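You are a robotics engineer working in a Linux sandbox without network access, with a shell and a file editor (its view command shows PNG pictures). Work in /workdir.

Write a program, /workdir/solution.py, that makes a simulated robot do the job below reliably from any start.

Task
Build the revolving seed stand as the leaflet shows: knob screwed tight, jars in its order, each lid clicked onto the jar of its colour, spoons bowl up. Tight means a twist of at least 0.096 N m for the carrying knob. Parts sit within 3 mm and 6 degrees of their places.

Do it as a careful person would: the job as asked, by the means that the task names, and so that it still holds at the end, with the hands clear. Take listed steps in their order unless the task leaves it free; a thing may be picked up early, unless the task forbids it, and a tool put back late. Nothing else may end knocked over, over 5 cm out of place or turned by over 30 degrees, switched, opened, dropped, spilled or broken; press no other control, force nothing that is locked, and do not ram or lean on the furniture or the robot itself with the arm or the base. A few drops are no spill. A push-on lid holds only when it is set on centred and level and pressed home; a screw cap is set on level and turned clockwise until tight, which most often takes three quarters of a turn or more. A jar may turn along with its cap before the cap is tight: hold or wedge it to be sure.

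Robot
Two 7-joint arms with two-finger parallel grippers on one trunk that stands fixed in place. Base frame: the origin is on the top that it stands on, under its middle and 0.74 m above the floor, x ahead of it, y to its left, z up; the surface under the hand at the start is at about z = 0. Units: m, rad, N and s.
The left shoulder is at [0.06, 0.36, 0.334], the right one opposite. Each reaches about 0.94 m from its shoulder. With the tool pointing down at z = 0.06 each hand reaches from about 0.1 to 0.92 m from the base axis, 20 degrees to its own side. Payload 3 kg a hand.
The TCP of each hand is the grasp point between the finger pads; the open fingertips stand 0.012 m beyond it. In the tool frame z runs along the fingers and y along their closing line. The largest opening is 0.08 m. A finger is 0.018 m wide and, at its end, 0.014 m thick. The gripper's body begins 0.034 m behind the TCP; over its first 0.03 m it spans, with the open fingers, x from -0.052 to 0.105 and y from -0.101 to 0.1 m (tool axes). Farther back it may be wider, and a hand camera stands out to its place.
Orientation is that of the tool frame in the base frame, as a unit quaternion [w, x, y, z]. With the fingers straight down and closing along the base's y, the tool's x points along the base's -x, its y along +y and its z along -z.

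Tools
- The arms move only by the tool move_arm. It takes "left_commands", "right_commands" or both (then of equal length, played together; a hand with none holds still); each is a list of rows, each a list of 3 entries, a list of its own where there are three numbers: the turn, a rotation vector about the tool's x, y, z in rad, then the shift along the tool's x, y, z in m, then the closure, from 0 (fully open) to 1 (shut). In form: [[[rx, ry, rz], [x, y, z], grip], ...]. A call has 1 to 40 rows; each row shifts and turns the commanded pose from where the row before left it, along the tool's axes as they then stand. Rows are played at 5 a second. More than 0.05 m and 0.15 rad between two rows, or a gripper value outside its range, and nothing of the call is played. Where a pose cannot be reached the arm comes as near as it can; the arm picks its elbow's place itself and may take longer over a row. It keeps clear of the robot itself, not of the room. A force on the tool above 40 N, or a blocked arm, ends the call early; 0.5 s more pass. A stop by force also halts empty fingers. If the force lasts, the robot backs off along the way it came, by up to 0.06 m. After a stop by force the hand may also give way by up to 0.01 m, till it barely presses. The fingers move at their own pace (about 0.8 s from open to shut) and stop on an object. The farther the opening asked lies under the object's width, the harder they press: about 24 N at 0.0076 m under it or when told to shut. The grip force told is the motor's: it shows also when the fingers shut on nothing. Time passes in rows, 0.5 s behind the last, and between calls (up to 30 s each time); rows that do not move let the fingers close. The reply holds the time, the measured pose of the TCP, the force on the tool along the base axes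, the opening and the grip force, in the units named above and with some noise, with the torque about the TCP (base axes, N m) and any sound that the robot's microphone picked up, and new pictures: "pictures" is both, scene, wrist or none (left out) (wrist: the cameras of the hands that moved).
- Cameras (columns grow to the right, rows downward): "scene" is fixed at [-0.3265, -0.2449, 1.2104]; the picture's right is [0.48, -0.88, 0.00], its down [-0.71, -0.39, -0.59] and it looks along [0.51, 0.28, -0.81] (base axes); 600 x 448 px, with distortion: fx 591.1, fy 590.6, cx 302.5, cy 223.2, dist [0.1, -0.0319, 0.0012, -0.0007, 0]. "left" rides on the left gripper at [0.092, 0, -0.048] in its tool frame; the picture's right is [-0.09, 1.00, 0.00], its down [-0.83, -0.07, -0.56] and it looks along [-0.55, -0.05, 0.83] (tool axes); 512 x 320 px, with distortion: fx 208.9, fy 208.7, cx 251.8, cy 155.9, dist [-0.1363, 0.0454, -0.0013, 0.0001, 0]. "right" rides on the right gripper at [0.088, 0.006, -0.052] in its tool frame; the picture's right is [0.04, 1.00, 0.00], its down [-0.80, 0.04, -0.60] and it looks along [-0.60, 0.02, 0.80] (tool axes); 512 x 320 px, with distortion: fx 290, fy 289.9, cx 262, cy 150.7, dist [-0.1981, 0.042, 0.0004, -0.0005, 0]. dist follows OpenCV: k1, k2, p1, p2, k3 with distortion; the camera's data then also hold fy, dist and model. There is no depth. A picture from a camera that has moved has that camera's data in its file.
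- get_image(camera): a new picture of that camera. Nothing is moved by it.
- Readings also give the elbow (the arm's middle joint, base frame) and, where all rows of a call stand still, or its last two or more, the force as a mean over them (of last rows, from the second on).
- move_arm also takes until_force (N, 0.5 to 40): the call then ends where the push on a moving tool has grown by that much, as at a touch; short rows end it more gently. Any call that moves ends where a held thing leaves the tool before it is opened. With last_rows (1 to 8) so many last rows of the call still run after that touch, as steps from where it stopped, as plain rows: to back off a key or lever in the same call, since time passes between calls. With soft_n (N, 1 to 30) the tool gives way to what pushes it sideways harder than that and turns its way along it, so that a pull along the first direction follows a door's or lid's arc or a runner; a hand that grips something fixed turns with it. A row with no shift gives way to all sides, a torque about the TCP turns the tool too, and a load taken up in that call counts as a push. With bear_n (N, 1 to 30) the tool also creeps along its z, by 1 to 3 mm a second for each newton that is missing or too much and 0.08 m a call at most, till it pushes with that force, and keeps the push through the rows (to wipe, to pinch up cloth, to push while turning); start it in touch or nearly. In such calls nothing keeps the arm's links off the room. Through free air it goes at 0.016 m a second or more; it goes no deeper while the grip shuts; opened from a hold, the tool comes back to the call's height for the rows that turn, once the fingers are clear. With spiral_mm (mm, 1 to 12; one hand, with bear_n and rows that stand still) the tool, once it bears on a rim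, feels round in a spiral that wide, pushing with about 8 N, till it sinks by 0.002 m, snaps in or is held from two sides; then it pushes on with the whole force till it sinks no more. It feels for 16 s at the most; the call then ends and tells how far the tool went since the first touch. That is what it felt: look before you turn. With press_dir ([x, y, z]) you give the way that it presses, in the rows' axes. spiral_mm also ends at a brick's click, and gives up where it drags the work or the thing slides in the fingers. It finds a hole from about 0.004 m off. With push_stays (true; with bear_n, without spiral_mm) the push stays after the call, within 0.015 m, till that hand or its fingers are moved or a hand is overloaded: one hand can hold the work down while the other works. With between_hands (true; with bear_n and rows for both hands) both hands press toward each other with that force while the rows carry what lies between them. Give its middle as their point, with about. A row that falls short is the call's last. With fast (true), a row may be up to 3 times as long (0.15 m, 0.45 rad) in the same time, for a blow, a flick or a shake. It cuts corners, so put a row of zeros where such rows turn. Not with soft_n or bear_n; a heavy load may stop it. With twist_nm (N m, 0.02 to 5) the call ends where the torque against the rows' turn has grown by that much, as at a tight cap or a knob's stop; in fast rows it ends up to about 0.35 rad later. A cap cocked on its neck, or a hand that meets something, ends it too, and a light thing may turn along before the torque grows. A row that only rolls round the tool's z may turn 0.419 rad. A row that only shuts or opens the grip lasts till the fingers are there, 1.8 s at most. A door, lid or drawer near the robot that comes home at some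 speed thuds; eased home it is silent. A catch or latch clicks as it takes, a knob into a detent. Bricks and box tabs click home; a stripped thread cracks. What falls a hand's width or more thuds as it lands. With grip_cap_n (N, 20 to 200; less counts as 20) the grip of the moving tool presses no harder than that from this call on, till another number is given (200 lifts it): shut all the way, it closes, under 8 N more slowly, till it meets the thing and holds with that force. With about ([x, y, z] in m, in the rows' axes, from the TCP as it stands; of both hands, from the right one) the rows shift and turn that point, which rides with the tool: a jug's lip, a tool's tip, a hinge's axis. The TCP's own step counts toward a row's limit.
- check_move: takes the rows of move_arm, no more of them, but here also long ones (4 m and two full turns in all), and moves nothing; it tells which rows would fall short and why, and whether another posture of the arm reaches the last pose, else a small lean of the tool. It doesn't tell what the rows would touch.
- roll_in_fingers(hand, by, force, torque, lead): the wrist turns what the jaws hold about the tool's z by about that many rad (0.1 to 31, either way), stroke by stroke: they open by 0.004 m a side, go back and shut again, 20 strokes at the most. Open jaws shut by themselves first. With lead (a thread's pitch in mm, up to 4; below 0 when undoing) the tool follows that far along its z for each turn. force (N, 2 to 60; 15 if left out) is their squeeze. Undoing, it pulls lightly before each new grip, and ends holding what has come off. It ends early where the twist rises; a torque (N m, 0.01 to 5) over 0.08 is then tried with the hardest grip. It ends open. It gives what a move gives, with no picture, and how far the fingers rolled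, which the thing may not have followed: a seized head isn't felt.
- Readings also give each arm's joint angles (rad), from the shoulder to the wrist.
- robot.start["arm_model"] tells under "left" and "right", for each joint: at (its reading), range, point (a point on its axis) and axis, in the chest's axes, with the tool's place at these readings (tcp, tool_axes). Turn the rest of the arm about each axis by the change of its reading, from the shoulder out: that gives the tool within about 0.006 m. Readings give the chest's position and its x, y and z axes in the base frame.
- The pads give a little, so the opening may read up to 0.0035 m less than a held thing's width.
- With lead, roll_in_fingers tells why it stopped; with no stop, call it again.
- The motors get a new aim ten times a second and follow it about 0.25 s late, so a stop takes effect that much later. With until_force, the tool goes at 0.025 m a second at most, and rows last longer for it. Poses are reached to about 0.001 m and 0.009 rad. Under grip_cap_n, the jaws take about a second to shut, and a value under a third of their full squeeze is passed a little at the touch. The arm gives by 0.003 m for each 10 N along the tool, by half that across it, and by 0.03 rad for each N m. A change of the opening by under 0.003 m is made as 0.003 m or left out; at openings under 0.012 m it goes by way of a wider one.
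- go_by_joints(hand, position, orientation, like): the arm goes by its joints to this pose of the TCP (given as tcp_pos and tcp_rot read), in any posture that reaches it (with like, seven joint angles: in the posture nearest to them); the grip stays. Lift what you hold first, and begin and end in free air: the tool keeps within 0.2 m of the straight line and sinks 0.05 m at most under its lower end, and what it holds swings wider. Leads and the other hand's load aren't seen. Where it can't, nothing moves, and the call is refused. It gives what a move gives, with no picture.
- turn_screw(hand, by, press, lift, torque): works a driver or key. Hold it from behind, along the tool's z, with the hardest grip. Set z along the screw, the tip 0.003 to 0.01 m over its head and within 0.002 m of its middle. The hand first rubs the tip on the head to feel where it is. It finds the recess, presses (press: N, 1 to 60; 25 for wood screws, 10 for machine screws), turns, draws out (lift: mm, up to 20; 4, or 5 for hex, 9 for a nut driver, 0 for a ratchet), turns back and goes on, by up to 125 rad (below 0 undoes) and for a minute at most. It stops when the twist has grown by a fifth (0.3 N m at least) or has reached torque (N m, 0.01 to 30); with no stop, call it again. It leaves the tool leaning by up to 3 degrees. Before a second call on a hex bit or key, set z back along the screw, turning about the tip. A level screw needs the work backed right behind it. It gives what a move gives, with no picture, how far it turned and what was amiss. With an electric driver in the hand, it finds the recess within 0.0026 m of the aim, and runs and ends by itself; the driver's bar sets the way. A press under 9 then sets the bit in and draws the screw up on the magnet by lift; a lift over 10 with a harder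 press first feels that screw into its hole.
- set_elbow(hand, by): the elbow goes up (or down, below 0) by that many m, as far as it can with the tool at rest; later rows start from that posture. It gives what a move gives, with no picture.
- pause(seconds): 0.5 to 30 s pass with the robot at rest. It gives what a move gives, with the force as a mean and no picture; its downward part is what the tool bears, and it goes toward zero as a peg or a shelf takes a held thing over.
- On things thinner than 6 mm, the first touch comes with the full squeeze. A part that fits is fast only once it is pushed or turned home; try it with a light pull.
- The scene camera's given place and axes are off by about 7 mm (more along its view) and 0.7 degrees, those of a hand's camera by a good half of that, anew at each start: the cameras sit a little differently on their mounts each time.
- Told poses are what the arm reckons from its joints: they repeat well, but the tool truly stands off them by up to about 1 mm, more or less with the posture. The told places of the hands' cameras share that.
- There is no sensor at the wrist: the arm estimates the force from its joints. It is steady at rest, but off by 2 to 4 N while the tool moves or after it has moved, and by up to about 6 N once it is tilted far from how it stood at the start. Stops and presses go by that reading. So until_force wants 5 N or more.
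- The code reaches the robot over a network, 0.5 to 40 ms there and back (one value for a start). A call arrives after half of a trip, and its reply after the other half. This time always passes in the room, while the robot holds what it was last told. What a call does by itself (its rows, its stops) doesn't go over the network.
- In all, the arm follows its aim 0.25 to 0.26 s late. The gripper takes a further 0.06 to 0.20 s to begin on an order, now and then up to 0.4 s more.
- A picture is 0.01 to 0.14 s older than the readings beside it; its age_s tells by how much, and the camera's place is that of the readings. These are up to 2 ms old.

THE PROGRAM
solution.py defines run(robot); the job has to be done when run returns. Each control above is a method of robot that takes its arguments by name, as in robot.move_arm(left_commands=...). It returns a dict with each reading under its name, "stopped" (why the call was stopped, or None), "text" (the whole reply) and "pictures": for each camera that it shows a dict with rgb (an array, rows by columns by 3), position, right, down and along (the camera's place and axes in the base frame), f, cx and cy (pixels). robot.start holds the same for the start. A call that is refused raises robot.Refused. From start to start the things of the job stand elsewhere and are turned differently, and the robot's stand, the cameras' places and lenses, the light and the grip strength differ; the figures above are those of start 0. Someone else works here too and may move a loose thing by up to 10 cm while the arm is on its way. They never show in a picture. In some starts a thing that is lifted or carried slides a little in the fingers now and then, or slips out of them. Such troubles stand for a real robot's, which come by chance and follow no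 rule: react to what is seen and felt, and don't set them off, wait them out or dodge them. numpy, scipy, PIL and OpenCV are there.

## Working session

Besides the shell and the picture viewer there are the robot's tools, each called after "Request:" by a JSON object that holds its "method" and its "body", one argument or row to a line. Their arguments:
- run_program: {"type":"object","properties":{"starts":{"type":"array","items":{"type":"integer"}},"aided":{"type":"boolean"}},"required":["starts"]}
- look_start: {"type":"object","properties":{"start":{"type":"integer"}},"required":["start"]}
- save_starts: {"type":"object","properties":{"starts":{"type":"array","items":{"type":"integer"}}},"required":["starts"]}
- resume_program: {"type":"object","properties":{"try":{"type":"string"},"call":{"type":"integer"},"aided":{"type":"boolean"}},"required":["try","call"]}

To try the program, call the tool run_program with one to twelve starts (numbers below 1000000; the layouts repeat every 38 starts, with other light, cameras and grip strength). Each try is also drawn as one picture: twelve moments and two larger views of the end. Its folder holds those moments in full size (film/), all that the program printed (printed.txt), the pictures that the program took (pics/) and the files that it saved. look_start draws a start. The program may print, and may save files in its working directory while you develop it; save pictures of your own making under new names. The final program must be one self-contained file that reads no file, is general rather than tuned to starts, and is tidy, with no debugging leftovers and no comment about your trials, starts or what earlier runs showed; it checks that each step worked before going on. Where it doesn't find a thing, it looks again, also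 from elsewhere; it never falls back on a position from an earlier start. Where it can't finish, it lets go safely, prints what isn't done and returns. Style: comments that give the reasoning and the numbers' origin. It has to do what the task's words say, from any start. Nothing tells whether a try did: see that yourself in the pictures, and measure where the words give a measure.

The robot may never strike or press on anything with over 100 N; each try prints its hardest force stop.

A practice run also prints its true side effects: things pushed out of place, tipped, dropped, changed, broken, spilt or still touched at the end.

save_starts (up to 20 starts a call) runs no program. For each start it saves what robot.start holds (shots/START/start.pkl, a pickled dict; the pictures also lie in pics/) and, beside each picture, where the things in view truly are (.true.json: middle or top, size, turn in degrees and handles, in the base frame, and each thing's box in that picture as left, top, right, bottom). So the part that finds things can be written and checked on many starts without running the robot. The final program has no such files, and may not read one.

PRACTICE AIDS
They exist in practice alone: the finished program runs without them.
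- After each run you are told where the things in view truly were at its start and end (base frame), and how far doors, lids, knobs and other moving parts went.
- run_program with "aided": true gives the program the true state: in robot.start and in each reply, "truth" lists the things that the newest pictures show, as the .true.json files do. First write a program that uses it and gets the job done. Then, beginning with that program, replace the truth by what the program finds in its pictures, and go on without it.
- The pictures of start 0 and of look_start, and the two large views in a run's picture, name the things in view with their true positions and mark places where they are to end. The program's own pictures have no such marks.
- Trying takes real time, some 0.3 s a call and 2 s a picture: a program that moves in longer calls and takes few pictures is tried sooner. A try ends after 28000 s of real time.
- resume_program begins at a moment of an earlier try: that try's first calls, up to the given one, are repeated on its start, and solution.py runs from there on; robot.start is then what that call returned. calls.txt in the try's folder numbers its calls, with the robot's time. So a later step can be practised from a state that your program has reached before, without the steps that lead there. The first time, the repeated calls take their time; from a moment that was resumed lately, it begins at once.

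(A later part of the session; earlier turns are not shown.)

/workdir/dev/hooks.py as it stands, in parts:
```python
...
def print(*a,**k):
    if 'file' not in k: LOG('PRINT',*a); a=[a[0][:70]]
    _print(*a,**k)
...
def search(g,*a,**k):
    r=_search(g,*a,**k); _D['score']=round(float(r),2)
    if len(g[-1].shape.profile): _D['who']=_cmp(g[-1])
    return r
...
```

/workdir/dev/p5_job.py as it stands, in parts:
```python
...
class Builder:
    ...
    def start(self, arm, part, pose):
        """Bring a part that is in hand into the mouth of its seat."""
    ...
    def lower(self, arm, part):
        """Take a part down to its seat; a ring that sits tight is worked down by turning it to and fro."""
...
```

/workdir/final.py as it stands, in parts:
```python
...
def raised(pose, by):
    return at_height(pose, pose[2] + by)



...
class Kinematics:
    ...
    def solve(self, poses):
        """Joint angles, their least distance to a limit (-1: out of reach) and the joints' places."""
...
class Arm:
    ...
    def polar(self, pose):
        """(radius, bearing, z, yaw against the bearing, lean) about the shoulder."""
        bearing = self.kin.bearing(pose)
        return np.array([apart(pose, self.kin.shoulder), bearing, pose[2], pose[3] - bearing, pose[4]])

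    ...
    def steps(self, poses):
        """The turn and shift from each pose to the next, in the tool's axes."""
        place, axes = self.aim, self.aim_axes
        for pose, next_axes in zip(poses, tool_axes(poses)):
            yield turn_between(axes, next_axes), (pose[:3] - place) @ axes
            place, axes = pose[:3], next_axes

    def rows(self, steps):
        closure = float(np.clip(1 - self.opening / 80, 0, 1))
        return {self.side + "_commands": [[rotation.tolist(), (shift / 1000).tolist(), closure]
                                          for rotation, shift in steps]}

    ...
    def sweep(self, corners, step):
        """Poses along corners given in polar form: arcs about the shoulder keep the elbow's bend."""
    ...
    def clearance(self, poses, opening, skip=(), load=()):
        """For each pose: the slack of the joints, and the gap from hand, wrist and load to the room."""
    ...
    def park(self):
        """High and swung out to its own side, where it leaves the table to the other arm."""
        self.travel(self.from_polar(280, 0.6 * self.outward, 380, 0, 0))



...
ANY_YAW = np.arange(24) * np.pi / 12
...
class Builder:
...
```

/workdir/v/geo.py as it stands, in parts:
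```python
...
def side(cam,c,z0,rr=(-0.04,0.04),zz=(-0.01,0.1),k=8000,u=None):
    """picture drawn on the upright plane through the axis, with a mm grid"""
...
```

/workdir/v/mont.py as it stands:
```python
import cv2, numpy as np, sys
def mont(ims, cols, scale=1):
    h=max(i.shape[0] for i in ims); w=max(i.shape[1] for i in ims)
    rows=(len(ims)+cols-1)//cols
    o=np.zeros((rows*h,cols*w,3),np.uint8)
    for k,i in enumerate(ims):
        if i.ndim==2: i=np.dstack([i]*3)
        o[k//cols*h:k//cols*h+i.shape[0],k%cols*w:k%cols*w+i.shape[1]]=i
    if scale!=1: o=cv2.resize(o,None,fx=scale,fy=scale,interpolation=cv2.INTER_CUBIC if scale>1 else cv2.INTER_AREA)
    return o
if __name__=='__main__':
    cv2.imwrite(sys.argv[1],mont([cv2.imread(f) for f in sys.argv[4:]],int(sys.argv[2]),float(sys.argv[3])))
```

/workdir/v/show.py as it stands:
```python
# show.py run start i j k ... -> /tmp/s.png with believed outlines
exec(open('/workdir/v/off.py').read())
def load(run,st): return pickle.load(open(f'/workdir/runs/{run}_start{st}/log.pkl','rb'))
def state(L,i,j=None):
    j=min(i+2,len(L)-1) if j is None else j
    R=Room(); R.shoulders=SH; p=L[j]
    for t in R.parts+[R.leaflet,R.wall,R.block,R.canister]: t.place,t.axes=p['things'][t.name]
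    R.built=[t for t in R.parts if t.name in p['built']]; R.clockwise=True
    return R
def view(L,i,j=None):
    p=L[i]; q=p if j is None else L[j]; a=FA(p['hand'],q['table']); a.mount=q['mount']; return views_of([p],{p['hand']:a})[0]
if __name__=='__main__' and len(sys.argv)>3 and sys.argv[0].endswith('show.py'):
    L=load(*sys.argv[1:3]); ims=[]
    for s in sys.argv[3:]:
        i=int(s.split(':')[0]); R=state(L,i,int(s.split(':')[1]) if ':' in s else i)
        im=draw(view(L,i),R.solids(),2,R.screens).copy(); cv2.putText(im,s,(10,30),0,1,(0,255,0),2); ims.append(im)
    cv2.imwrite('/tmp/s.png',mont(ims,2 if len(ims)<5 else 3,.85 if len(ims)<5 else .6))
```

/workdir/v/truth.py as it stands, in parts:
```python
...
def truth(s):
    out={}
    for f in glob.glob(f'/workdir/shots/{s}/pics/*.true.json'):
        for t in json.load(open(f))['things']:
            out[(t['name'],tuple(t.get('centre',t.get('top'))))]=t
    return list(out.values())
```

Request:
{"method": "run_program", "body": {
  "starts": [15,7,1],
  "aided": true
}}

```text
start 15: the program ran to its end; ended at 981 s after 752 calls; force stops 0; side effects: none; picture: runs/025_start15/film.png
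truly, at the start (base frame, m): iron stand foot middle [0.424, 0.045, 0.04], turned -124.0 degrees; thrust bearing middle [0.251, 0.024, 0.0], turned 23.0 degrees; turning dish middle [0.362, 0.294, 0.004], turned -107.0 degrees; spacer sleeve middle [0.295, 0.024, 0.002], turned -169.0 degrees; jar plate middle [0.544, 0.406, 0.005], turned 166.0 degrees; green seed jar middle [0.208, -0.033, 0.026], turned 116.0 degrees; yellow seed jar middle [0.12, -0.092, 0.026], turned -107.0 degrees; pink seed jar middle [0.248, 0.139, 0.026], turned 109.0 degrees; seed spoon middle [0.379, -0.101, 0.054], turned -100.0 degrees; seed spoon middle [0.371, -0.15, 0.054], turned -100.0 degrees; seed spoon middle [0.362, -0.199, 0.054], turned -100.0 degrees; carrying knob middle [0.474, 0.166, 0.009], turned -109.0 degrees; green jar lid middle [0.237, -0.291, 0.001], turned 54.0 degrees; yellow jar lid middle [0.3, -0.103, 0.001], turned -45.0 degrees; pink jar lid middle [0.145, 0.264, 0.001], turned -43.0 degrees; steel canister lid middle [0.506, -0.496, 0.095], turned -160.0 degrees
truly, at the end (base frame, m): iron stand foot middle [0.426, 0.045, 0.04], turned -125.0 degrees; turning dish middle [0.426, 0.046, 0.03], turned -99.0 degrees; jar plate middle [0.426, 0.045, 0.064], turned 165.0 degrees; green seed jar middle [0.467, 0.056, 0.056], turned 110.0 degrees; yellow seed jar middle [0.303, -0.003, 0.016], turned -107.0 degrees; pink jar lid middle [0.145, 0.264, 0.001], turned -43.0 degrees; steel canister lid middle [0.506, -0.496, 0.095], turned -160.0 degrees; steel canister middle [0.506, -0.496, 0.048], turned -160.0 degrees
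Setback: the dish isn't where it was.
Setback: the dish isn't where it was.
The knob is tight: it bore 0.30 N m.
Setback: the left arm stopped in row 11 (left hand): the held thing le
Not done: yellow jar, green lid, pink lid, yellow lid, spoon 1, spoon

start 7: the program ran to its end; ended at 1870 s after 2619 calls; force stops 1, the hardest at 40 N; side effects: none; picture: runs/025_start7/film.png
truly, at the start (base frame, m): iron stand foot middle [0.322, 0.034, 0.043], turned -99.0 degrees; thrust bearing middle [0.14, 0.03, 0.003], turned 45.0 degrees; turning dish middle [0.508, 0.264, 0.007], turned 89.0 degrees; spacer sleeve middle [0.174, 0.128, 0.005], turned 70.0 degrees; jar plate middle [0.247, 0.461, 0.008], turned 6.0 degrees; green seed jar middle [0.287, 0.134, 0.029], turned -166.0 degrees; yellow seed jar middle [0.055, -0.139, 0.029], turned 157.0 degrees; pink seed jar middle [0.323, -0.222, 0.029], turned -177.0 degrees; seed spoon middle [0.489, -0.08, 0.057], turned -107.0 degrees; seed spoon middle [0.474, -0.128, 0.057], turned -107.0 degrees; seed spoon middle [0.46, -0.176, 0.057], turned -107.0 degrees; carrying knob middle [0.468, 0.136, 0.012], turned -46.0 degrees; green jar lid middle [0.225, -0.128, 0.004], turned -120.0 degrees; yellow jar lid middle [0.225, -0.224, 0.004], turned -23.0 degrees; pink jar lid middle [0.49, 0.041, 0.004], turned 12.0 degrees; leaflet middle [0.678, 0.029, 0.131], turned -103.0 degrees
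truly, at the end (base frame, m): iron stand foot middle [0.322, 0.033, 0.043], turned -108.0 degrees; turning dish middle [0.322, 0.032, 0.033], turned 45.0 degrees; jar plate middle [0.322, 0.032, 0.067], turned -15.0 degrees; green seed jar middle [0.352, 0.002, 0.059], turned 82.0 degrees; yellow seed jar middle [0.055, -0.139, 0.029], turned 157.0 degrees; pink seed jar middle [0.281, 0.02, 0.059], turned 27.0 degrees; seed spoon middle [0.489, -0.08, 0.057], turned -107.0 degrees; seed spoon middle [0.474, -0.128, 0.057], turned -107.0 degrees; seed spoon middle [0.46, -0.176, 0.057], turned -107.0 degrees; carrying knob middle [0.322, 0.033, 0.107], turned 52.0 degrees; green jar lid middle [0.332, -0.187, 0.004], turned 0.0 degrees; yellow jar lid middle [0.381, -0.302, 0.004], turned -37.0 degrees; pink jar lid middle [0.49, 0.041, 0.004], turned 12.0 degrees; steel canister lid middle [0.562, -0.482, 0.098], turned 140.0 degrees; steel canister middle [0.562, -0.483, 0.051], turned 140.0 degrees
The knob is tight: it bore 0.29 N m.
Not done: yellow jar, green lid, pink lid, yellow lid, spoon 1, spoon

start 1: the program ran to its end; ended at 571 s after 471 calls; force stops 0; side effects: none; picture: runs/025_start1/film.png
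truly, at the start (base frame, m): iron stand foot middle [0.366, 0.052, 0.041], turned -66.0 degrees; thrust bearing middle [0.438, 0.146, 0.001], turned -23.0 degrees; turning dish middle [0.255, 0.476, 0.005], turned -105.0 degrees; spacer sleeve middle [0.134, -0.054, 0.003], turned 13.0 degrees; jar plate middle [0.331, 0.23, 0.006], turned 78.0 degrees; green seed jar middle [0.234, 0.036, 0.027], turned -53.0 degrees; yellow seed jar middle [0.385, -0.086, 0.027], turned 112.0 degrees; pink seed jar middle [0.378, -0.177, 0.027], turned -161.0 degrees; seed spoon middle [0.518, -0.065, 0.055], turned -93.0 degrees; seed spoon middle [0.515, -0.115, 0.055], turned -93.0 degrees; seed spoon middle [0.512, -0.165, 0.055], turned -74.0 degrees; carrying knob middle [0.479, 0.085, 0.01], turned 5.0 degrees; green jar lid middle [0.189, -0.044, 0.002], turned 100.0 degrees; yellow jar lid middle [0.134, 0.112, 0.002], turned 174.0 degrees; pink jar lid middle [0.453, -0.308, 0.002], turned -105.0 degrees; steel canister lid middle [0.765, -0.376, 0.096], turned -163.0 degrees
truly, at the end (base frame, m): iron stand foot middle [0.366, 0.053, 0.041], turned -66.0 degrees; turning dish middle [0.366, 0.053, 0.031], turned -105.0 degrees; jar plate middle [0.366, 0.052, 0.065], turned 38.0 degrees; yellow seed jar middle [0.385, -0.086, 0.027], turned 112.0 degrees; pink seed jar middle [0.378, -0.177, 0.027], turned -161.0 degrees; seed spoon middle [0.518, -0.065, 0.055], turned -93.0 degrees; seed spoon middle [0.515, -0.115, 0.055], turned -93.0 degrees; seed spoon middle [0.512, -0.165, 0.055], turned -74.0 degrees; carrying knob middle [0.678, -0.119, 0.009], turned -112.0 degrees; pink jar lid middle [0.453, -0.308, 0.002], turned -105.0 degrees
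Setback: the right arm stopped in row 7 (right hand): the arm was bloc
Setback: the right arm stopped in row 5 (right hand): the arm was bloc
Setback: the right arm stopped in row 6 (right hand): the arm was bloc
Not done: knob, green jar, pink jar, yellow jar, green lid, pink lid,
```

```bash
cd /workdir && cat > v/lg.sh <<'E'
# lg.sh run start [from to]
f=/workdir/runs/$1_start$2/log.txt
if [ -z "$3" ]; then grep -E '===| ! |felt|drive_home|cpu|find_all .' $f | sed 's/  */ /g; s/< choose //; s/ seat=True//' | cut -c1-170; elif [ -z "$4" ]; then grep -v '^ *[0-9]* *[0-9.]* *[.>] ' $f | sed 's/  */ /g'| cut -c1-190;  else awk -v a=$3 -v b=$4 '$1>=a && $1<=b' $f | sed "s/  */ /g; s/'until_force': /uf/"| cut -c1-200; fi
E
sh v/lg.sh 025 15; echo; sh v/lg.sh 025 7 | head -36; echo; sh v/lg.sh 025 1
```

```text
 50 53.6 === knob right [473.32 166.18 15.8 -0.34 0.36] -> [ 381. -354. 15.8 -0.26 0.36] seat=False
 97 121.8 === bearing right [250.12 23.48 16.46 -0.26 0.72] -> [424.5 44.43 32.76 2.09 0.72]
 145 183.9 < lower felt -1.7
 155 190.9 < drive_home OK 0.74 bearing[423.8 45.5 16.7]t2.2 err[-1. 0.5 0.7]T0
 159 197.6 === dish left [360.81 301. 19.94 0.26 0.72] -> [423.72 44.89 46.36 0.52 0.72]
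 190 248.5 ! see_part the dish isn't where it was score 0.04 dish[370.8 316.7 -0. ]t0.0 err[ 70.8 -47.3 -0.2]T0
 225 276.9 < find_all dish[424.5 39. 21.8]t4.9 err[ 123.9 -324.5 21.7]T0
 229 284.3 === dish left [423.28 40.17 41.67 0.52 0.72] -> [423.82 43.66 46.36 0.52 0.72]
 240 293.7 ! see_part the dish isn't where it was score 0.16 dish[430.3 38. 21.6]t4.9 err[ 129.7 -325.6 21.4]T0
 279 332.9 === dish left [300.8 363.13 19.96 0.26 0.72] -> [424.06 44.16 46.36 0.52 0.72]
 326 393.2 < lower felt 2.2
 336 399.8 < drive_home OK 0.54 dish[428.1 44.9 24. ]t1.4 err[ 1.8 -0.1 -2.2]T0
 340 405.6 === sleeve right [295.26 22.86 15.01 -0.26 0. ] -> [426.31 44.75 59.5 0. 0. ]
 368 436.8 < lower felt 0.2
 378 443.6 < drive_home OK 0.67 sleeve[425.6 44. 42.2]t4.1 err[-0.1 -0.6 -1.3]T0
 382 449.4 === plate left [545.88 404.38 16.99 0.52 0. ] -> [426.38 44.47 76.6 0.52 0. ]
 413 484.3 < lower felt 0.0
 423 490.6 < drive_home OK 0.61 plate[426.7 44.7 59.5]t0.1 err[ 1.7 -0.3 0.3]T0
 427 501.0 === knob right [ 377.83 -353.84 15.8 -0.12 0.36] -> [ 381. -354. 15.8 -0.26 0.36] seat=False
 452 524.4 === knob right [ 385.52 -336.57 15.8 1.3 0.74] -> [ 381. -354. 48. 2.88 -0.76] seat=False
 479 557.9 === knob right [ 380.46 -352.63 47.99 2.88 0. ] -> [426.81 44.68 127.8 2.88 0. ]
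 625 814.7 < screw felt 0.8
 635 820.9 < drive_home OK 0.74 knob[426.7 45.4 80.5]t0.1 err[0.7 0.3 0.3]T0
 639 829.9 === green jar left [207.62 -33.22 57.04 0.52 0. ] -> [467.52 56.36 86.3 0.42 0. ]
 666 867.3 < lower felt 0.3
 676 873.6 < drive_home OK 0.66 knob[426.9 45.2 79.6]t0.1 err[ 1. 0.2 -0.7]T0
 680 881.0 === pink jar right [248.59 136.29 57.02 0. 0. ] -> [415.52 3.76 86.3 4.29 0. ]
 710 928.3 < lower felt 0.6
 720 935.1 < drive_home OK 0.66 knob[425.7 45.1 80.2]t0.2 err[-0.3 0.2 0. ]T0
 735 949.9 === yellow jar left [119.72 -92.7 57.02 -3.14 -0.45] -> [395.68 75.89 86.3 -0.95 -0.45]
 746 971.3 ! start the left arm stopped in row 11 (left hand): the held thing left the tool score 0.3 yellow jar[117.6 -93. 34.7]t0.1 err[-1.4 -0.9 -0.5]T0
 752 981.1 < cpu 56

 50 52.4 === bearing right [139.67 30.64 16.48 0.79 0.72] -> [321.64 34.28 32.76 -0.52 0.72]
 118 143.3 < lower felt -1.4
 128 150.1 < drive_home OK 0.83 bearing[321.8 30.9 16.5]t0.4 err[-0.2 -1.1 0.7]T0
 132 155.7 === dish left [507.34 263.54 19.93 0.52 0.72] -> [321.36 32.27 46.36 -0.26 0.72]
 181 229.9 < lower felt 0.3
 191 236.6 < drive_home OK 0.65 dish[321.6 31. 25.3]t1.2 err[-0.5 -0.9 -0.8]T0
 195 241.7 === sleeve right [173.41 128.43 15.02 0. 0. ] -> [320.98 31.43 59.5 -0.26 0. ]
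 242 297.6 < lower felt -0.4
 252 304.3 < drive_home OK 0.63 sleeve[319.8 31.3 43. ]t3.4 err[-0.8 -0.5 -0.3]T0
 262 310.9 === plate left [247.06 463.35 19.98 0.52 0.72] -> [321.03 31.9 79.56 0. 0.72]
 295 350.1 < lower felt 0.3
 305 357.2 < drive_home OK 0.6 plate[320.6 31.3 59.5]t1.1 err[-0.2 -0.7 0.4]T0
 309 362.1 === knob left [467.54 135.84 15.8 -2.37 0. ] -> [468. 234. 15.8 0.26 0. ] seat=False
 337 393.5 === knob left [471.46 216.52 15.8 -1.32 0.82] -> [435. 255. 48. -2.62 -0.68] seat=False
 361 417.8 === knob left [433.76 254.04 47.99 -2.62 0. ] -> [321.62 31.89 127.8 -2.09 0. ]
 505 662.4 < screw felt 1.9
 515 668.4 < drive_home OK 0.71 knob[321.8 33.1 80.2]t0.1 err[-0.2 0. -0. ]T0
 519 676.9 === green jar right [286.38 134.1 57.05 1.31 0. ] -> [351.55 2.12 86.3 -0.63 0. ]
 546 714.4 < lower felt 0.3
 556 720.6 < drive_home OK 0.62 knob[321. 32.1 80. ]t0.1 err[-0.9 -0.9 0.1]T0
 560 728.7 === pink jar left [ 321.57 -221.96 57.03 0. 0. ] -> [279.57 20.77 86.3 -2.72 0. ]
 587 768.6 < lower felt 0.6
 597 774.9 < drive_home OK 0.72 knob[321.3 32.2 80.3]t0.2 err[-0.6 -0.8 0.1]T0
 631 788.3 === green lid left [ 223.36 -128.3 13.54 -2.88 0. ] -> [ 333. -186. 13.54 -2.36 0. ] seat=False
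 683 817.5 === yellow lid left [ 223.23 -224.62 13.51 -2.36 0. ] -> [ 381. -303. 13.51 -2.62 0. ] seat=False
 733 845.7 === green lid left [ 332.25 -186.36 13.5 -2.36 0. ] -> [ 351. -168. 13.5 -2.36 0. ] seat=False
 784 872.7 === green lid left [ 351.15 -168.03 13.5 -2.36 0. ] -> [ 330. -186. 13.5 -2.36 0. ] seat=False
 833 896.7 === green lid left [ 330.19 -186.3 13.5 -2.36 0. ] -> [ 351. -171. 13.5 -2.36 0. ] seat=False
 882 920.9 === green lid left [ 350.42 -171.89 13.51 -2.36 0. ] -> [ 327. -183. 13.51 -2.36 0. ] seat=False
 932 945.6 === green lid left [ 327.21 -182.3 13.5 -2.36 0. ] -> [ 351. -171. 13.5 -2.36 0. ] seat=False
 985 974.0 === green lid left [ 350.57 -170.57 13.5 -2.36 0. ] -> [ 330. -186. 13.5 -2.36 0. ] seat=False
1034 999.0 === green lid left [ 330.33 -186.01 13.5 -2.36 0. ] -> [ 351. -171. 13.5 -2.36 0. ] seat=False
1085 1025.8 === green lid left [ 351. -171.12 13.5 -2.36 0. ] -> [ 330. -186. 13.5 -2.36 0. ] seat=False
1137 1053.2 === green lid left [ 329.74 -186.13 13.51 -2.36 0. ] -> [ 351. -171. 13.51 -2.36 0. ] seat=False
1187 1079.2 === green lid left [ 351.62 -170.74 13.5 -2.36 0. ] -> [ 330. -186. 13.5 -2.36 0. ] seat=False
1236 1104.4 === green lid left [ 330.06 -186.24 13.5 -2.36 0. ] -> [ 351. -171. 13.5 -2.36 0. ] seat=False

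 46 41.9 < find_all canister:None
 50 52.6 === knob right [462.63 82.97 15.8 0.1 0.36] -> [ 669. -105. 15.8 -0.52 0.36] seat=False
 100 115.8 === bearing right [438.73 145.78 16.46 2.09 0.72] -> [365.7 52.6 32.76 0.79 0.72]
 150 179.6 < lower felt -2.8
 160 186.8 < drive_home OK 0.82 bearing[367.4 53.7 16.5]t0.2 err[1.4 0.7 0.6]T0
 164 193.2 === dish left [256.09 477.03 19.95 0.52 0.72] -> [366.57 53.05 46.36 0.52 0.72]
 211 269.4 < lower felt -1.6
 221 275.5 < drive_home OK 0.58 dish[366.9 52.6 25.3]t1.6 err[ 0.7 -0.3 -0.8]T0
 225 277.3 === sleeve left [134.2 -53.22 15. -2.88 0. ] -> [366.36 53.15 59.5 0.52 0. ]
 251 310.9 < lower felt -0.5
 261 317.6 < drive_home OK 0.68 sleeve[364.5 52.8 43.3]t2.8 err[-0.2 -0.1 -0.3]T0
 265 322.4 === plate right [331.41 231.18 17.12 0.79 0. ] -> [365.67 52.91 76.6 0. 0. ]
 295 358.5 < lower felt 0.4
 305 365.0 < drive_home OK 0.61 plate[366.4 52.3 60. ]t0.1 err[0.4 0.3 1.1]T0
 309 370.2 === knob right [ 662.65 -110.1 15.8 -0.49 -0.3 ] -> [ 669. -105. 48. -1.31 1.2 ] seat=False
 327 391.6 ! set_down the right arm stopped in row 7 (right hand): the arm was blocked (hand on something outside) score 0.6 knob[ 706.9 -133.7 46.8]t85.5 err[ 1.4 -0.3 1
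 370 434.0 < find_all canister:None
 374 444.4 === knob right [ 665.2 -112.62 15.8 -0.49 -0.3 ] -> [ 669. -105. 48. -1.31 1.2 ] seat=False
 393 468.3 ! set_down the right arm stopped in row 5 (right hand): the arm was blocked (hand on something outside) score 0.59 knob[ 707. -134.5 46.6]t85.2 err[ 1.5 -1.1 1
 436 514.1 < find_all canister:None
 440 526.2 === knob right [ 664.43 -113.63 15.8 -0.47 -0.3 ] -> [ 669. -105. 48. -1.31 1.2 ] seat=False
 458 550.6 ! set_down the right arm stopped in row 6 (right hand): the arm was blocked (hand on something outside) score 0.6 knob[ 706.4 -133.2 46.1]t85.2 err[ 1.9 -0.9 0
 471 571.1 < cpu 44
```

```bash
cd /workdir && sh v/lg.sh 025 7 597 631 | grep check | sed 's/would fall short: row [0-9, ]*//' | cut -d' ' -f5- | sort | uniq -c | sort -rn | head -20; OMP_NUM_THREADS=1 python3 v/show.py 025 1 3:12 4:12 5:12 11:12
```

```text
      2 left hand (row 8: the arm would meet the other arm; short by 0.01 m and 0.035 rad; no clear posture reaches the last pose from here; it does with th
      2 left hand (row 8: the arm would meet the other arm; short by 0.004 m and 0.017 rad; no clear posture reaches the last pose from here; it doe
      2 left hand (row 18: the arm would meet the other arm; short by 0.02 m and 0.035 rad; no clear posture reaches the last pose from here; it does with
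      2 left hand (row 15: the arm would meet the other arm; short by 0.016 m and 0.105 rad; no clear posture reaches the last pose from here;
      2 left hand (row 14: the arm would meet the other arm; short by 0.023 m and 0.14 rad; no clear posture reaches the last pose from here; it d
      1 left hand (row 23: the arm would meet the robot's body; short by 0.056 m and 0.0 rad; no clear posture reaches the last pose from here; it does with the tool 
      1 left hand (row 22: the arm would meet the robot's body; short by 0.056 m and 0.0 rad; no clear posture reaches the last pose from here; it does with the tool 
      1 left hand (row 21: the arm would meet the robot's body; short by 0.056 m and 0.0 rad; no clear posture reaches the last pose from here; it does with the tool 
      1 left hand (row 18: the arm would meet the other arm; short by 0.016 m and 0.035 rad; no clear posture reaches the last pose from here; it 
      1 left hand (row 18: the arm would meet the other arm; short by 0.014 m and 0.035 rad; no clear posture reaches the last pose from here; it 
```

View /tmp/s.png

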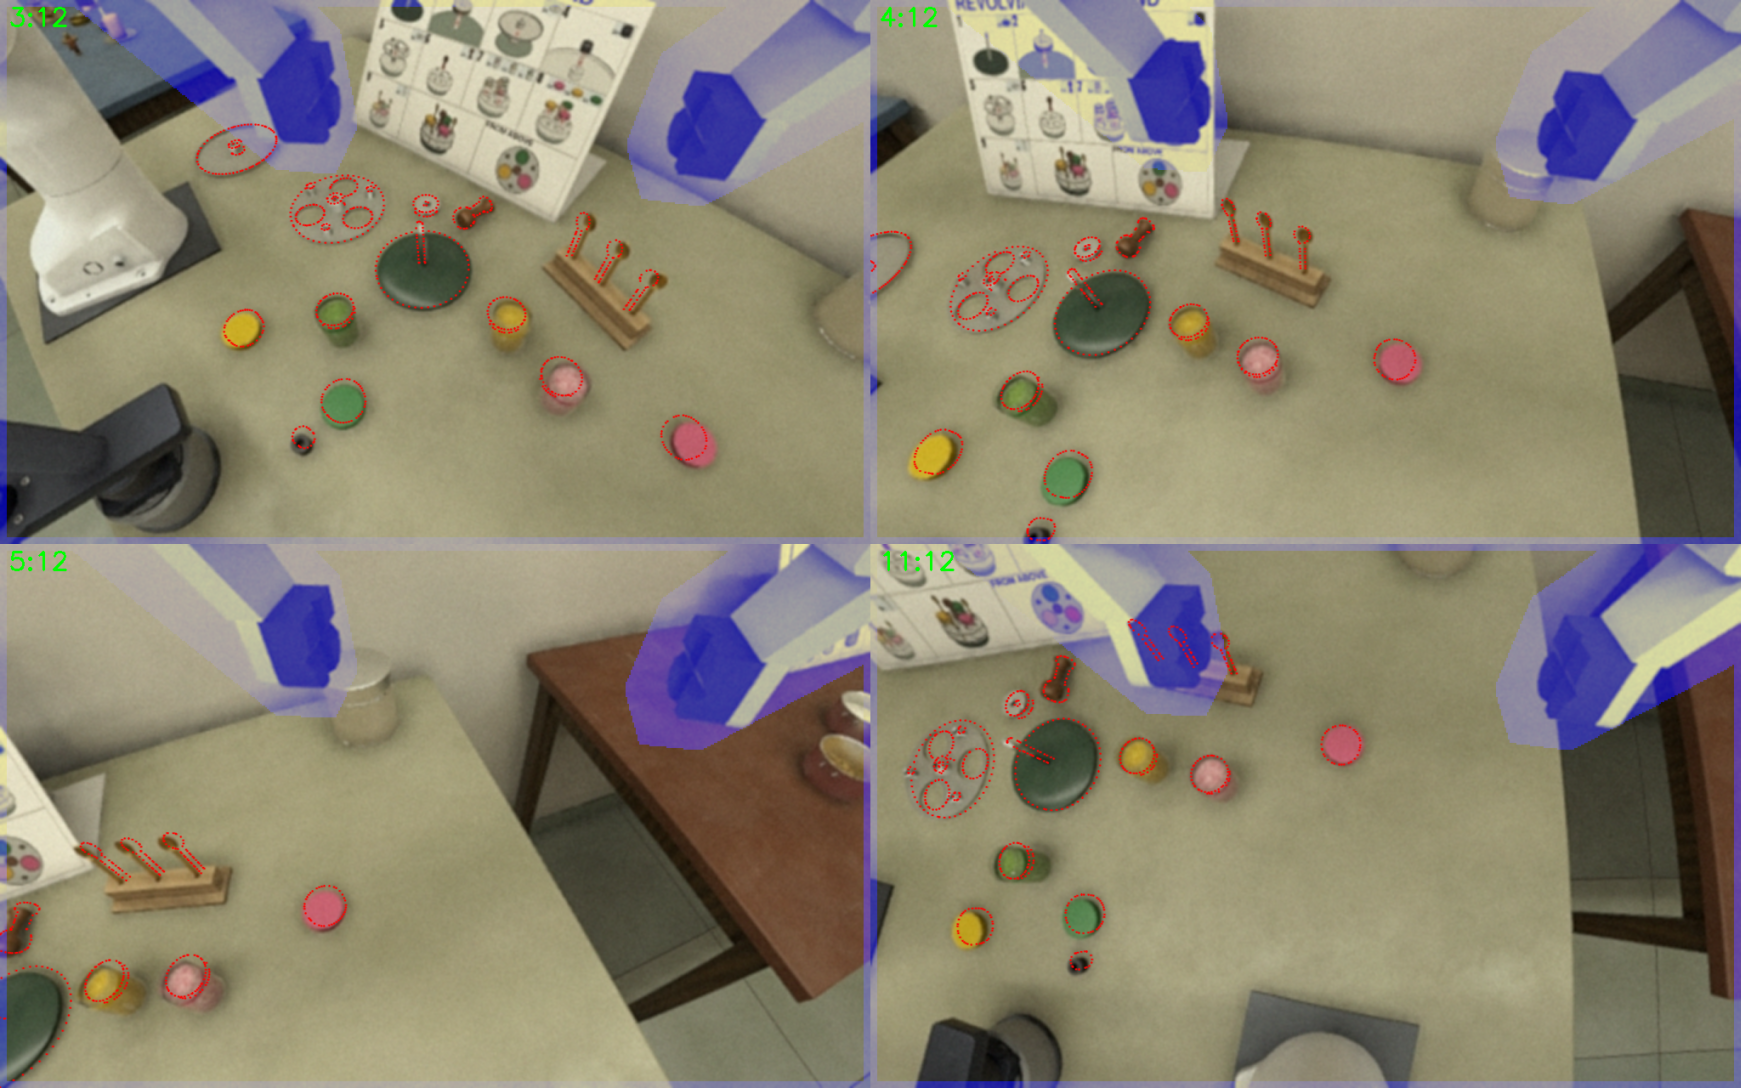

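```bash
cd /workdir && cat v/t_plan.py; cat v/truth.py | head -30
```

```text
exec(open('/workdir/v/off.py').read().replace("'p3_arm')","'p3_arm','p4_plan')"))
from truth import truth
class RB: pass
def setup(s):
    rb=RB(); rb.start=pickle.load(open(f'/workdir/shots/{s}/start.pkl','rb')); room=Room(); arms=[Arm(rb,h,room) for h in('left','right')]; room.clockwise=True; sp=iter(room.spoons); N={t.name:t for t in room.parts+[room.canister]}
    for t in truth(s):
        n=tname(t['name']); c=np.r_[t['centre'][:2],0]*1000; R=turn(np.radians(t['yaw'])*UP)
        if n=='spoon': th=next(sp); th.place=c+8*UP; th.axes=R
        elif n=='leaflet': R=R@turn(np.pi/2*UP); room.leaflet.place=c+R@[-75,-125,0]; room.leaflet.axes=room.wall.axes=R; room.wall.place=c+R@[105,0,0]
        elif n=='knob': room.knob.axes=turn(np.random.rand()*6.28*UP)@turn([0,np.radians(86),0]); room.knob.place=at_height(c-29*room.knob.axes[:,2],11.9)
        elif n in N: N[n].place=c; N[n].axes=R
    P=[t.place for t in room.spoons if t.place is not None]
    if len(P)==3: a,b=max(itertools.combinations(P,2),key=lambda p:apart(*p)); room.block.place=at_height((a+b)/2,0); room.block.axes=turn(np.arctan2(*(b-a)[1::-1])*UP)
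    return room,arms
if __name__=='__main__':
  np.random.seed(0)
  for s in range(int(sys.argv[1]),38,2):
    room,arms=setup(s); o=[]; t0=time.time()
    if room.foot.place is None: print(s,'no foot'); continue
    room.built=[room.foot]; P=Planner(room,arms)
    def do(w):
        w.part.move(w.drop[:3]-w.pick[:3],tool_axes(w.drop)@tool_axes(w.pick).T,w.pick[:3]); w.arm.calibrated=True
        o.append(f'{w.arm.side[0]}{round(w.pick[4]/.36)}' if w.to_seat else f'({w.part.name[-4:].strip()}{"~" if w.part.lying else ""} {w.arm.side[0]}{w.pick[4]:.1f})')
    for _ in range(3):
        if not P.site_is_good():
            w=next(P.ways(room.foot,False),None); do(w) if w else o.append('FOOT!')
    for p in room.parts[5:]:
        for _ in range(3):
            if p.place is not None and P.is_in_the_way(p):
                w=next(P.ways(p,False),None)
                if w is None: o.append('STUCK:'+p.name); break
                do(w)
    o.append('|')
    for p in room.parts[1:]:
        for _ in range(5):
            w=p.place is not None and next(P.ways(p),None)
            if not w: o.append('?' if p.place is None else p.name.upper()); p.place=room.seat(p); p.axes=np.eye(3); break
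            do(w)
            if w.to_seat: break
        room.built.append(p)
    print(s,' '.join(o),round(time.time()-t0),'' if room.leaflet.place is not None else 'noleaf')
import json,glob,pickle,numpy as np
def truth(s):
    out={}
    for f in glob.glob(f'/workdir/shots/{s}/pics/*.true.json'):
        for t in json.load(open(f))['things']:
            out[(t['name'],tuple(t.get('centre',t.get('top'))))]=t
    return list(out.values())
```

```bash
cd /workdir && cat > /tmp/a.py <<'E'
import sys; sys.path.insert(0,'v')
from truth import *
import cv2
for s in range(38):
    T=truth(s); P=[t for t in T if 'canister' not in t['name'] and t['name']!='leaflet']; C=[t for t in T if 'canister' in t['name']]; L=[t for t in T if t['name']=='leaflet']
    pts=np.array([t['centre'][:2] for t in P],np.float32)*1000; h=cv2.convexHull(pts)
    near=[f"{t['name'].replace('seed ','').replace('jar lid','lid')}({t['centre'][0]*1000:.0f},{t['centre'][1]*1000:.0f})" for t in P if t['centre'][0]<.125]
    d=round(-cv2.pointPolygonTest(h,tuple(np.array(C[0]['centre'][:2])*1000.),True)) if C else None
    print(s,len(P),d,' '.join(near),end=' | ')
E
python3 /tmp/a.py; grep -m3 'it does with' runs/025_start7/log.txt; python3 - <<'E'
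import pickle
d=pickle.load(open('/workdir/shots/7/start.pkl','rb')); print(d['arm_model']['right']['range'])
E
```

```text
0 15 352  | 1 15 314  | 2 15 None green jar(76,-115) yellow jar(74,-190) | 3 15 None yellow jar(106,-43) green lid(67,235) | 4 14 310 thrust bearing(118,112) green jar(61,-93) | 5 15 None  | 6 15 325 green jar(81,-93) | 7 15 None yellow jar(55,-139) | 8 13 275  | 9 15 None thrust bearing(67,-76) | 10 15 309 spacer sleeve(113,45) | 11 14 238 green jar(112,-150) | 12 15 303 thrust bearing(118,93) pink lid(122,-48) | 13 15 None yellow lid(100,-163) | 14 14 None turning dish(114,533) | 15 15 325 yellow jar(120,-92) | 16 15 None  | 17 15 339  | 18 15 None  | 19 15 None  | 20 13 310  | 21 15 222 yellow jar(121,25) | 22 16 None iron stand foot(121,200) spacer sleeve(103,1) pink jar(111,-84) | 23 14 288 pink lid(117,-96) | 24 15 None yellow lid(55,-154) | 25 15 199 pink jar(88,-91) | 26 15 None pink lid(113,46) | 27 13 364 yellow jar(22,-196) | 28 15 None yellow jar(-1,185) yellow lid(84,-127) | 29 15 None  | 30 16 None spacer sleeve(119,42) | 31 14 308  | 32 15 None thrust bearing(67,-90) carrying knob(112,86) yellow lid(-47,-82) | 33 13 322  | 34 14 242  | 35 15 318 carrying knob(124,241) yellow lid(77,142) pink lid(39,-236) | 36 15 None  | 37 15 None  |  600  778.8   check left hand would fall short: row 14, 15, 16, 17, 18, 19 (row 14: the arm would meet the other arm; short by 0.023 m and 0.14 rad; no clear posture reaches the last pose from here; it does with the tool turned by [-0.175, 0.175, 0.087] rad about the base axes)
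 601  778.8   check left hand would fall short: row 15, 16, 17, 18, 19, 20, 21 (row 15: the arm would meet the other arm; short by 0.016 m and 0.105 rad; no clear posture reaches the last pose from here; it does with the tool turned by [-0.175, 0.175, 0.087] rad about the base ax
 602  778.8   check left hand would fall short: row 18, 19, 20, 21 (row 18: the arm would meet the other arm; short by 0.02 m and 0.035 rad; no clear posture reaches the last pose from here; it does with the tool turned by [-0.175, 0.175, 0.087] rad about the base axes)
[[-2.86234, 2.86234], [-1.72788, 1.72788], [-2.86234, 2.86234], [0.10472, 3.03687], [-2.86234, 2.86234], [-0.57596, 3.12414], [-3.64774, 2.07694]]
```

```bash
cd /workdir
cat final.py > solution.py; cat >> solution.py <<'E'
def run(robot):
    import pickle
    B=Builder(robot); out=[]
    for a in B.arms: a.park(); a.opening=60
    P=[(76,-115,57),(74,-190,57),(106,-43,57),(67,235,15),(61,-93,57),(55,-139,57),(67,-76,15),(55,-154,15),(22,-196,57),(-1,185,57),(-47,-82,15),(39,-236,15),(103,1,15),(77,142,15)]
    for p in P:
      for a in B.arms:
        for lean in (-.8,-.45,0,.36,.72,1.1):
            if lean<-.5 and p[2]<50: continue
            poses=a.poses(np.array(p,float),ANY_YAW[::2]+(.26 if lean in(0,.72) else 0),lean)
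            sl=a.kin.solve(poses)[1]; gap=a.clearance(poses,60)[1]
            for q,s,g in zip(poses,sl,gap):
                if s<0 or g<-45: continue
                e=a.polar(raised(q,60)); way=a.sweep([a.polar(a.pose),np.r_[450,-.3*a.outward,200,e[3],e[4]/2],e],45)
                way=[*way[::-(len(way)//30+1)][::-1],q]
                out.append((p,a.side,q,s,g,len(way),robot.check_move(**a.rows(a.steps(way)))['text']))
    pickle.dump(out,open('probe.pkl','wb'))
E
```

```text
(no output)
```

Request:
{"method": "run_program", "body": {
  "starts": [7],
  "aided": true
}}

```text
start 7: the program ran to its end; ended at 18 s after 910 calls; force stops 0; side effects: none; picture: runs/026_start7/film.png
truly, at the start (base frame, m): iron stand foot middle [0.322, 0.034, 0.043], turned -99.0 degrees; thrust bearing middle [0.14, 0.03, 0.003], turned 45.0 degrees; turning dish middle [0.508, 0.264, 0.007], turned 89.0 degrees; spacer sleeve middle [0.174, 0.128, 0.005], turned 70.0 degrees; jar plate middle [0.247, 0.461, 0.008], turned 6.0 degrees; green seed jar middle [0.287, 0.134, 0.029], turned -166.0 degrees; yellow seed jar middle [0.055, -0.139, 0.029], turned 157.0 degrees; pink seed jar middle [0.323, -0.222, 0.029], turned -177.0 degrees; seed spoon middle [0.489, -0.08, 0.057], turned -107.0 degrees; seed spoon middle [0.474, -0.128, 0.057], turned -107.0 degrees; seed spoon middle [0.46, -0.176, 0.057], turned -107.0 degrees; carrying knob middle [0.468, 0.136, 0.012], turned -46.0 degrees; green jar lid middle [0.225, -0.128, 0.004], turned -120.0 degrees; yellow jar lid middle [0.225, -0.224, 0.004], turned -23.0 degrees; pink jar lid middle [0.49, 0.041, 0.004], turned 12.0 degrees; leaflet middle [0.678, 0.029, 0.131], turned -103.0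 degrees
truly, at the end (base frame, m): iron stand foot middle [0.322, 0.034, 0.043], turned -99.0 degrees; thrust bearing middle [0.14, 0.03, 0.003], turned 45.0 degrees; turning dish middle [0.508, 0.264, 0.007], turned 89.0 degrees; spacer sleeve middle [0.174, 0.128, 0.005], turned 70.0 degrees; jar plate middle [0.247, 0.461, 0.008], turned 6.0 degrees; green seed jar middle [0.287, 0.134, 0.029], turned -166.0 degrees; yellow seed jar middle [0.055, -0.139, 0.029], turned 157.0 degrees; seed spoon middle [0.489, -0.08, 0.057], turned -107.0 degrees; seed spoon middle [0.474, -0.128, 0.057], turned -107.0 degrees; seed spoon middle [0.46, -0.176, 0.057], turned -107.0 degrees; carrying knob middle [0.468, 0.136, 0.012], turned -46.0 degrees; green jar lid middle [0.225, -0.128, 0.004], turned -120.0 degrees; pink jar lid middle [0.49, 0.041, 0.004], turned 12.0 degrees; steel canister lid middle [0.562, -0.482, 0.098], turned 140.0 degrees; steel canister middle [0.562, -0.483, 0.051], turned 140.0 degrees
```

```bash
cd /workdir && cat > /tmp/a.py <<'E'
import pickle,re,collections,numpy as np
O=pickle.load(open('runs/026_start7/probe.pkl','rb'))
def cls(t,n):
    if 'fall short' not in t: return 'ok'
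    rows=[int(x) for x in re.search(r'row ([0-9, ]+)\(',t).group(1).split(',')]
    c='B' if "robot's body" in t else 'O' if 'other arm' in t else 'J' if 'joint' in t else 'S' if 'itself' in t else '?'
    return c.lower()+'p' if rows[-1]<n else c
print(collections.Counter(cls(o[-1],o[-2]) for o in O))
print([o[-1] for o in O if cls(o[-1],o[-2])[0]=='?'][:2])
for p in dict.fromkeys(o[0] for o in O):
    s=''
    for side in('left','right'):
        for l in(-.8,-.45,0,.36,.72,1.1):
            k=[f"{round(np.degrees(o[2][3]))}:{o[4]:.0f}" for o in O if o[0]==p and o[1]==side and o[2][4]==l and cls(o[-1],o[-2])=='ok']
            if k: s+=f' {side[0]}{l}['+' '.join(k)+']'
    print(p,s)
E
python3 /tmp/a.py
```

```text
Counter({'B': 366, 'ok': 344, 'O': 141, 'J': 38, 'jp': 9, 'op': 4, 'bp': 4})
[]
(76, -115, 57)  l-0.8[-210:10 -180:10 -150:-20] l-0.45[-210:41 -180:3 -150:-26 -120:-33 -90:-21] l0[-285:-6 -255:-6 -225:-6 -195:-6 -165:-20 -135:-12 -105:-6 -75:-14 -45:-14 -15:-6] l0.36[0:-1 30:-24 -270:-7 -240:-16 -210:-17 -150:-15 -30:7] l0.72[15:-8 45:-26 -45:37 -15:36] l1.1[0:28 30:-10 -30:31] r-0.8[180:10 210:-20] r-0.45[180:3 210:-26 240:-20 270:-21] r0.36[0:-1 30:-24 60:-17 90:-5 120:-16 150:-17] r0.72[15:-8 45:-26 105:-36 -15:36] r1.1[0:28 30:-10 -30:31]
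(74, -190, 57)  l-0.8[-150:10 -120:10] l-0.45[-150:19 -120:-21 -90:-17 -60:12] l0.36[30:11 -240:25] l0.72[45:30 -225:-24] l1.1[30:31] r-0.8[210:10 240:10 270:1] r0.72[45:33 75:21 105:-27 135:-24] r1.1[30:31 60:18]
(106, -43, 57)  l-0.8[-240:10 -210:10 -180:10 -150:0 -120:-19] l-0.45[-270:-7 -240:7 -210:9 -180:7 -150:-8 -60:-39] l0[15:-12 -255:-12 -225:-12 -195:-12 -165:-12 -75:-12 -45:-18] l0.36[0:-13 30:-10 -240:-33 -210:-42 -180:-37 -150:-26 -90:-8 -60:-13 -30:-14] l0.72[15:5 45:-10 -75:5 -45:5 -15:9] l1.1[0:19 30:0 -60:13 -30:30] r-0.8[120:10 150:10 180:10 210:0 240:-19] r-0.45[120:7 150:9 180:7 210:-8] r0[15:-12 105:-12 135:-12 165:-12 195:-12 285:-12] r0.36[0:-13 30:-10 120:-33 150:-42 180:-37 -30:-14] r0.72[15:5 45:-10 -45:5 -15:9] r1.1[0:19 30:0 60:-9 -30:30]
(67, 235, 15) 
(61, -93, 57)  l-0.8[-210:10 -180:2] l-0.45[-210:16 -180:-8 -90:-35] l0[-285:-21 -255:-21 -225:-21 -195:-21 -105:-21 -75:-21 -15:-21] l0.36[0:-13 -240:-38 -60:-14 -30:-14] l0.72[15:-14 -45:18 -15:13] l1.1[0:6 30:-25 -30:16] r-0.8[180:2] r-0.45[120:27 180:-8] r0.36[0:-13 90:-26 120:-38] r0.72[15:-14 225:-8 -15:13] r1.1[0:6 30:-25 -30:16]
(55, -139, 57)  l-0.8[-180:4 -150:-13 -120:-18] l-0.45[-210:38 -180:3 -150:-9 -90:-36] l0[-285:-13 -255:-13 -225:-13 -195:-13 -165:-13 -135:-13 -105:-13 -75:-14 -45:-13 -15:-13] l0.36[0:2 30:-20 -270:-37 -240:-17 -30:25] l0.72[15:-7 -15:24] l1.1[0:10 30:-19] r-0.8[180:4 210:-13] r-0.45[210:-7 240:-2 270:-22] r0.36[60:2 90:9 120:-17] r0.72[15:-7 45:-16 75:-23] r1.1[0:10 30:-19]
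(67, -76, 15)  l-0.45[-240:9 -210:5 -180:-6] l0[-255:-26 -225:-26 -195:-26 -75:-26 -15:-26] l0.36[0:-13 -90:-14] l0.72[-45:-7 -15:0] l1.1[0:-11 -60:-11 -30:-11] r-0.45[150:5 180:-6] r0.36[0:-8] r0.72[-45:-7 -15:0] r1.1[0:-11 -30:-11]
(55, -154, 15)  l-0.45[-180:9 -150:-13 -120:-41] l0[-225:-16 -195:-16 -165:-16 -135:-16 -105:-16 -75:-16 -45:-16 -15:-16] l0.36[0:5 30:-25 -240:-10] l0.72[15:6] l1.1[0:-11 30:-11] r-0.45[210:-5 240:2] r0.36[30:-5 60:7 90:9 120:-10 150:11] r0.72[15:6 75:-25] r1.1[0:-11 30:-11]
(22, -196, 57)  l-0.8[-120:-18] l-0.45[-60:4] r-0.8[240:10] r0.72[45:29 75:2] r1.1[60:-12]
(-1, 185, 57)  l-0.8[-240:7] l0.72[-75:-24 -45:23] l1.1[-60:-36 -30:1] r-0.8[120:-37] r1.1[-30:1]
(-47, -82, 15) 
(39, -236, 15) 
(103, 1, 15)  l-0.45[-210:0 -180:4 -150:0] l0[-225:-21 -195:-21 -165:-21 -135:-21 -45:-21] l0.36[30:-22 -30:-22] l0.72[15:-14 45:-14 -45:-14 -15:-14] l1.1[0:-11 30:-11 -30:-11] r-0.45[150:0 180:4 210:0] r0[45:-21 135:-21 165:-21 195:-21 225:-21] r0.36[30:-22 -30:-22] r0.72[15:-14 45:-14 -45:-14 -15:-14] r1.1[0:-11 30:-11 -30:-11]
(77, 142, 15)  l-0.45[-270:-17 -240:-6 -210:-2] l0.36[-150:4 -120:-6 -90:6 -60:-2 -30:-3] l0.72[15:15 -75:-18 -45:-11 -15:4] l1.1[0:-11 -30:-11] r-0.45[120:-26 150:-2 180:9 210:9] r0[15:-4 45:-12 75:-14 105:-4 135:-4 165:-4 195:-4 225:-4 255:-4 285:-4] r0.36[0:8 30:29 210:4 270:-37 -30:-9] r0.72[15:15 -45:-11 -15:4] r1.1[0:-11 -30:-11]
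```

```bash
cd /workdir && cat >> /tmp/a.py <<'E'
print()
for p in [(67,235,15),(39,-236,15),(-47,-82,15)]:
    s=''
    for side in('left','right'):
        for l in(-.8,-.45,0,.36,.72,1.1):
            k=[f"{round(np.degrees(o[2][3]))}:{o[4]:.0f}{cls(o[-1],o[-2])}{'+' if 'another posture' in o[-1] else '~' if 'it does with' in o[-1] else ''}" for o in O if o[0]==p and o[1]==side and o[2][4]==l and o[4]>-25]
            if k: s+=f' {side[0]}{l}['+' '.join(k)+']'
    print(p,s)
E
python3 /tmp/a.py | tail -3; python3 - <<'E'
import cv2,sys
sys.path.insert(0,'v')
from mont import mont
cv2.imwrite('/tmp/s.png',mont([cv2.imread(f'shots/{s}/pics/000_scene.png') for s in (32,35,3,28)],2,1.4))
E
```

```text
(67, 235, 15)  l0.72[-135:-9B~ -105:-7B~ -75:5B~ -45:4J~] l1.1[-150:-24B~ -60:-11B+ -30:-11B~] r-0.45[30:-21B 60:-8B~ 120:-22B~ 150:-8B] r0[45:-23B 75:-4B 105:0O 135:-8O 225:-23B] r0.36[210:-24B 240:-14B~ 270:-14O -30:-8B] r0.72[225:-9B -45:4B~ -15:-15B] r1.1[-30:-11B~]
(39, -236, 15)  l-0.45[-150:-10B -60:-8B~ -30:-23B] l0[-225:-25B -135:-16O -105:-7O -75:-7B -45:-25B] l0.36[30:-15B -240:-14B] l0.72[15:-20B] l1.1[30:-11B~] r0.72[45:-1B~ 75:3B~ 105:-16J~ 135:-10J] r1.1[30:-11B~ 60:-11B+]
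(-47, -82, 15)  l1.1[-150:-19O+ -30:-23B] r0[75:-19B+ 105:-19B~] r0.72[225:-13B+ 255:-12B+] r1.1[210:-15B+]
```

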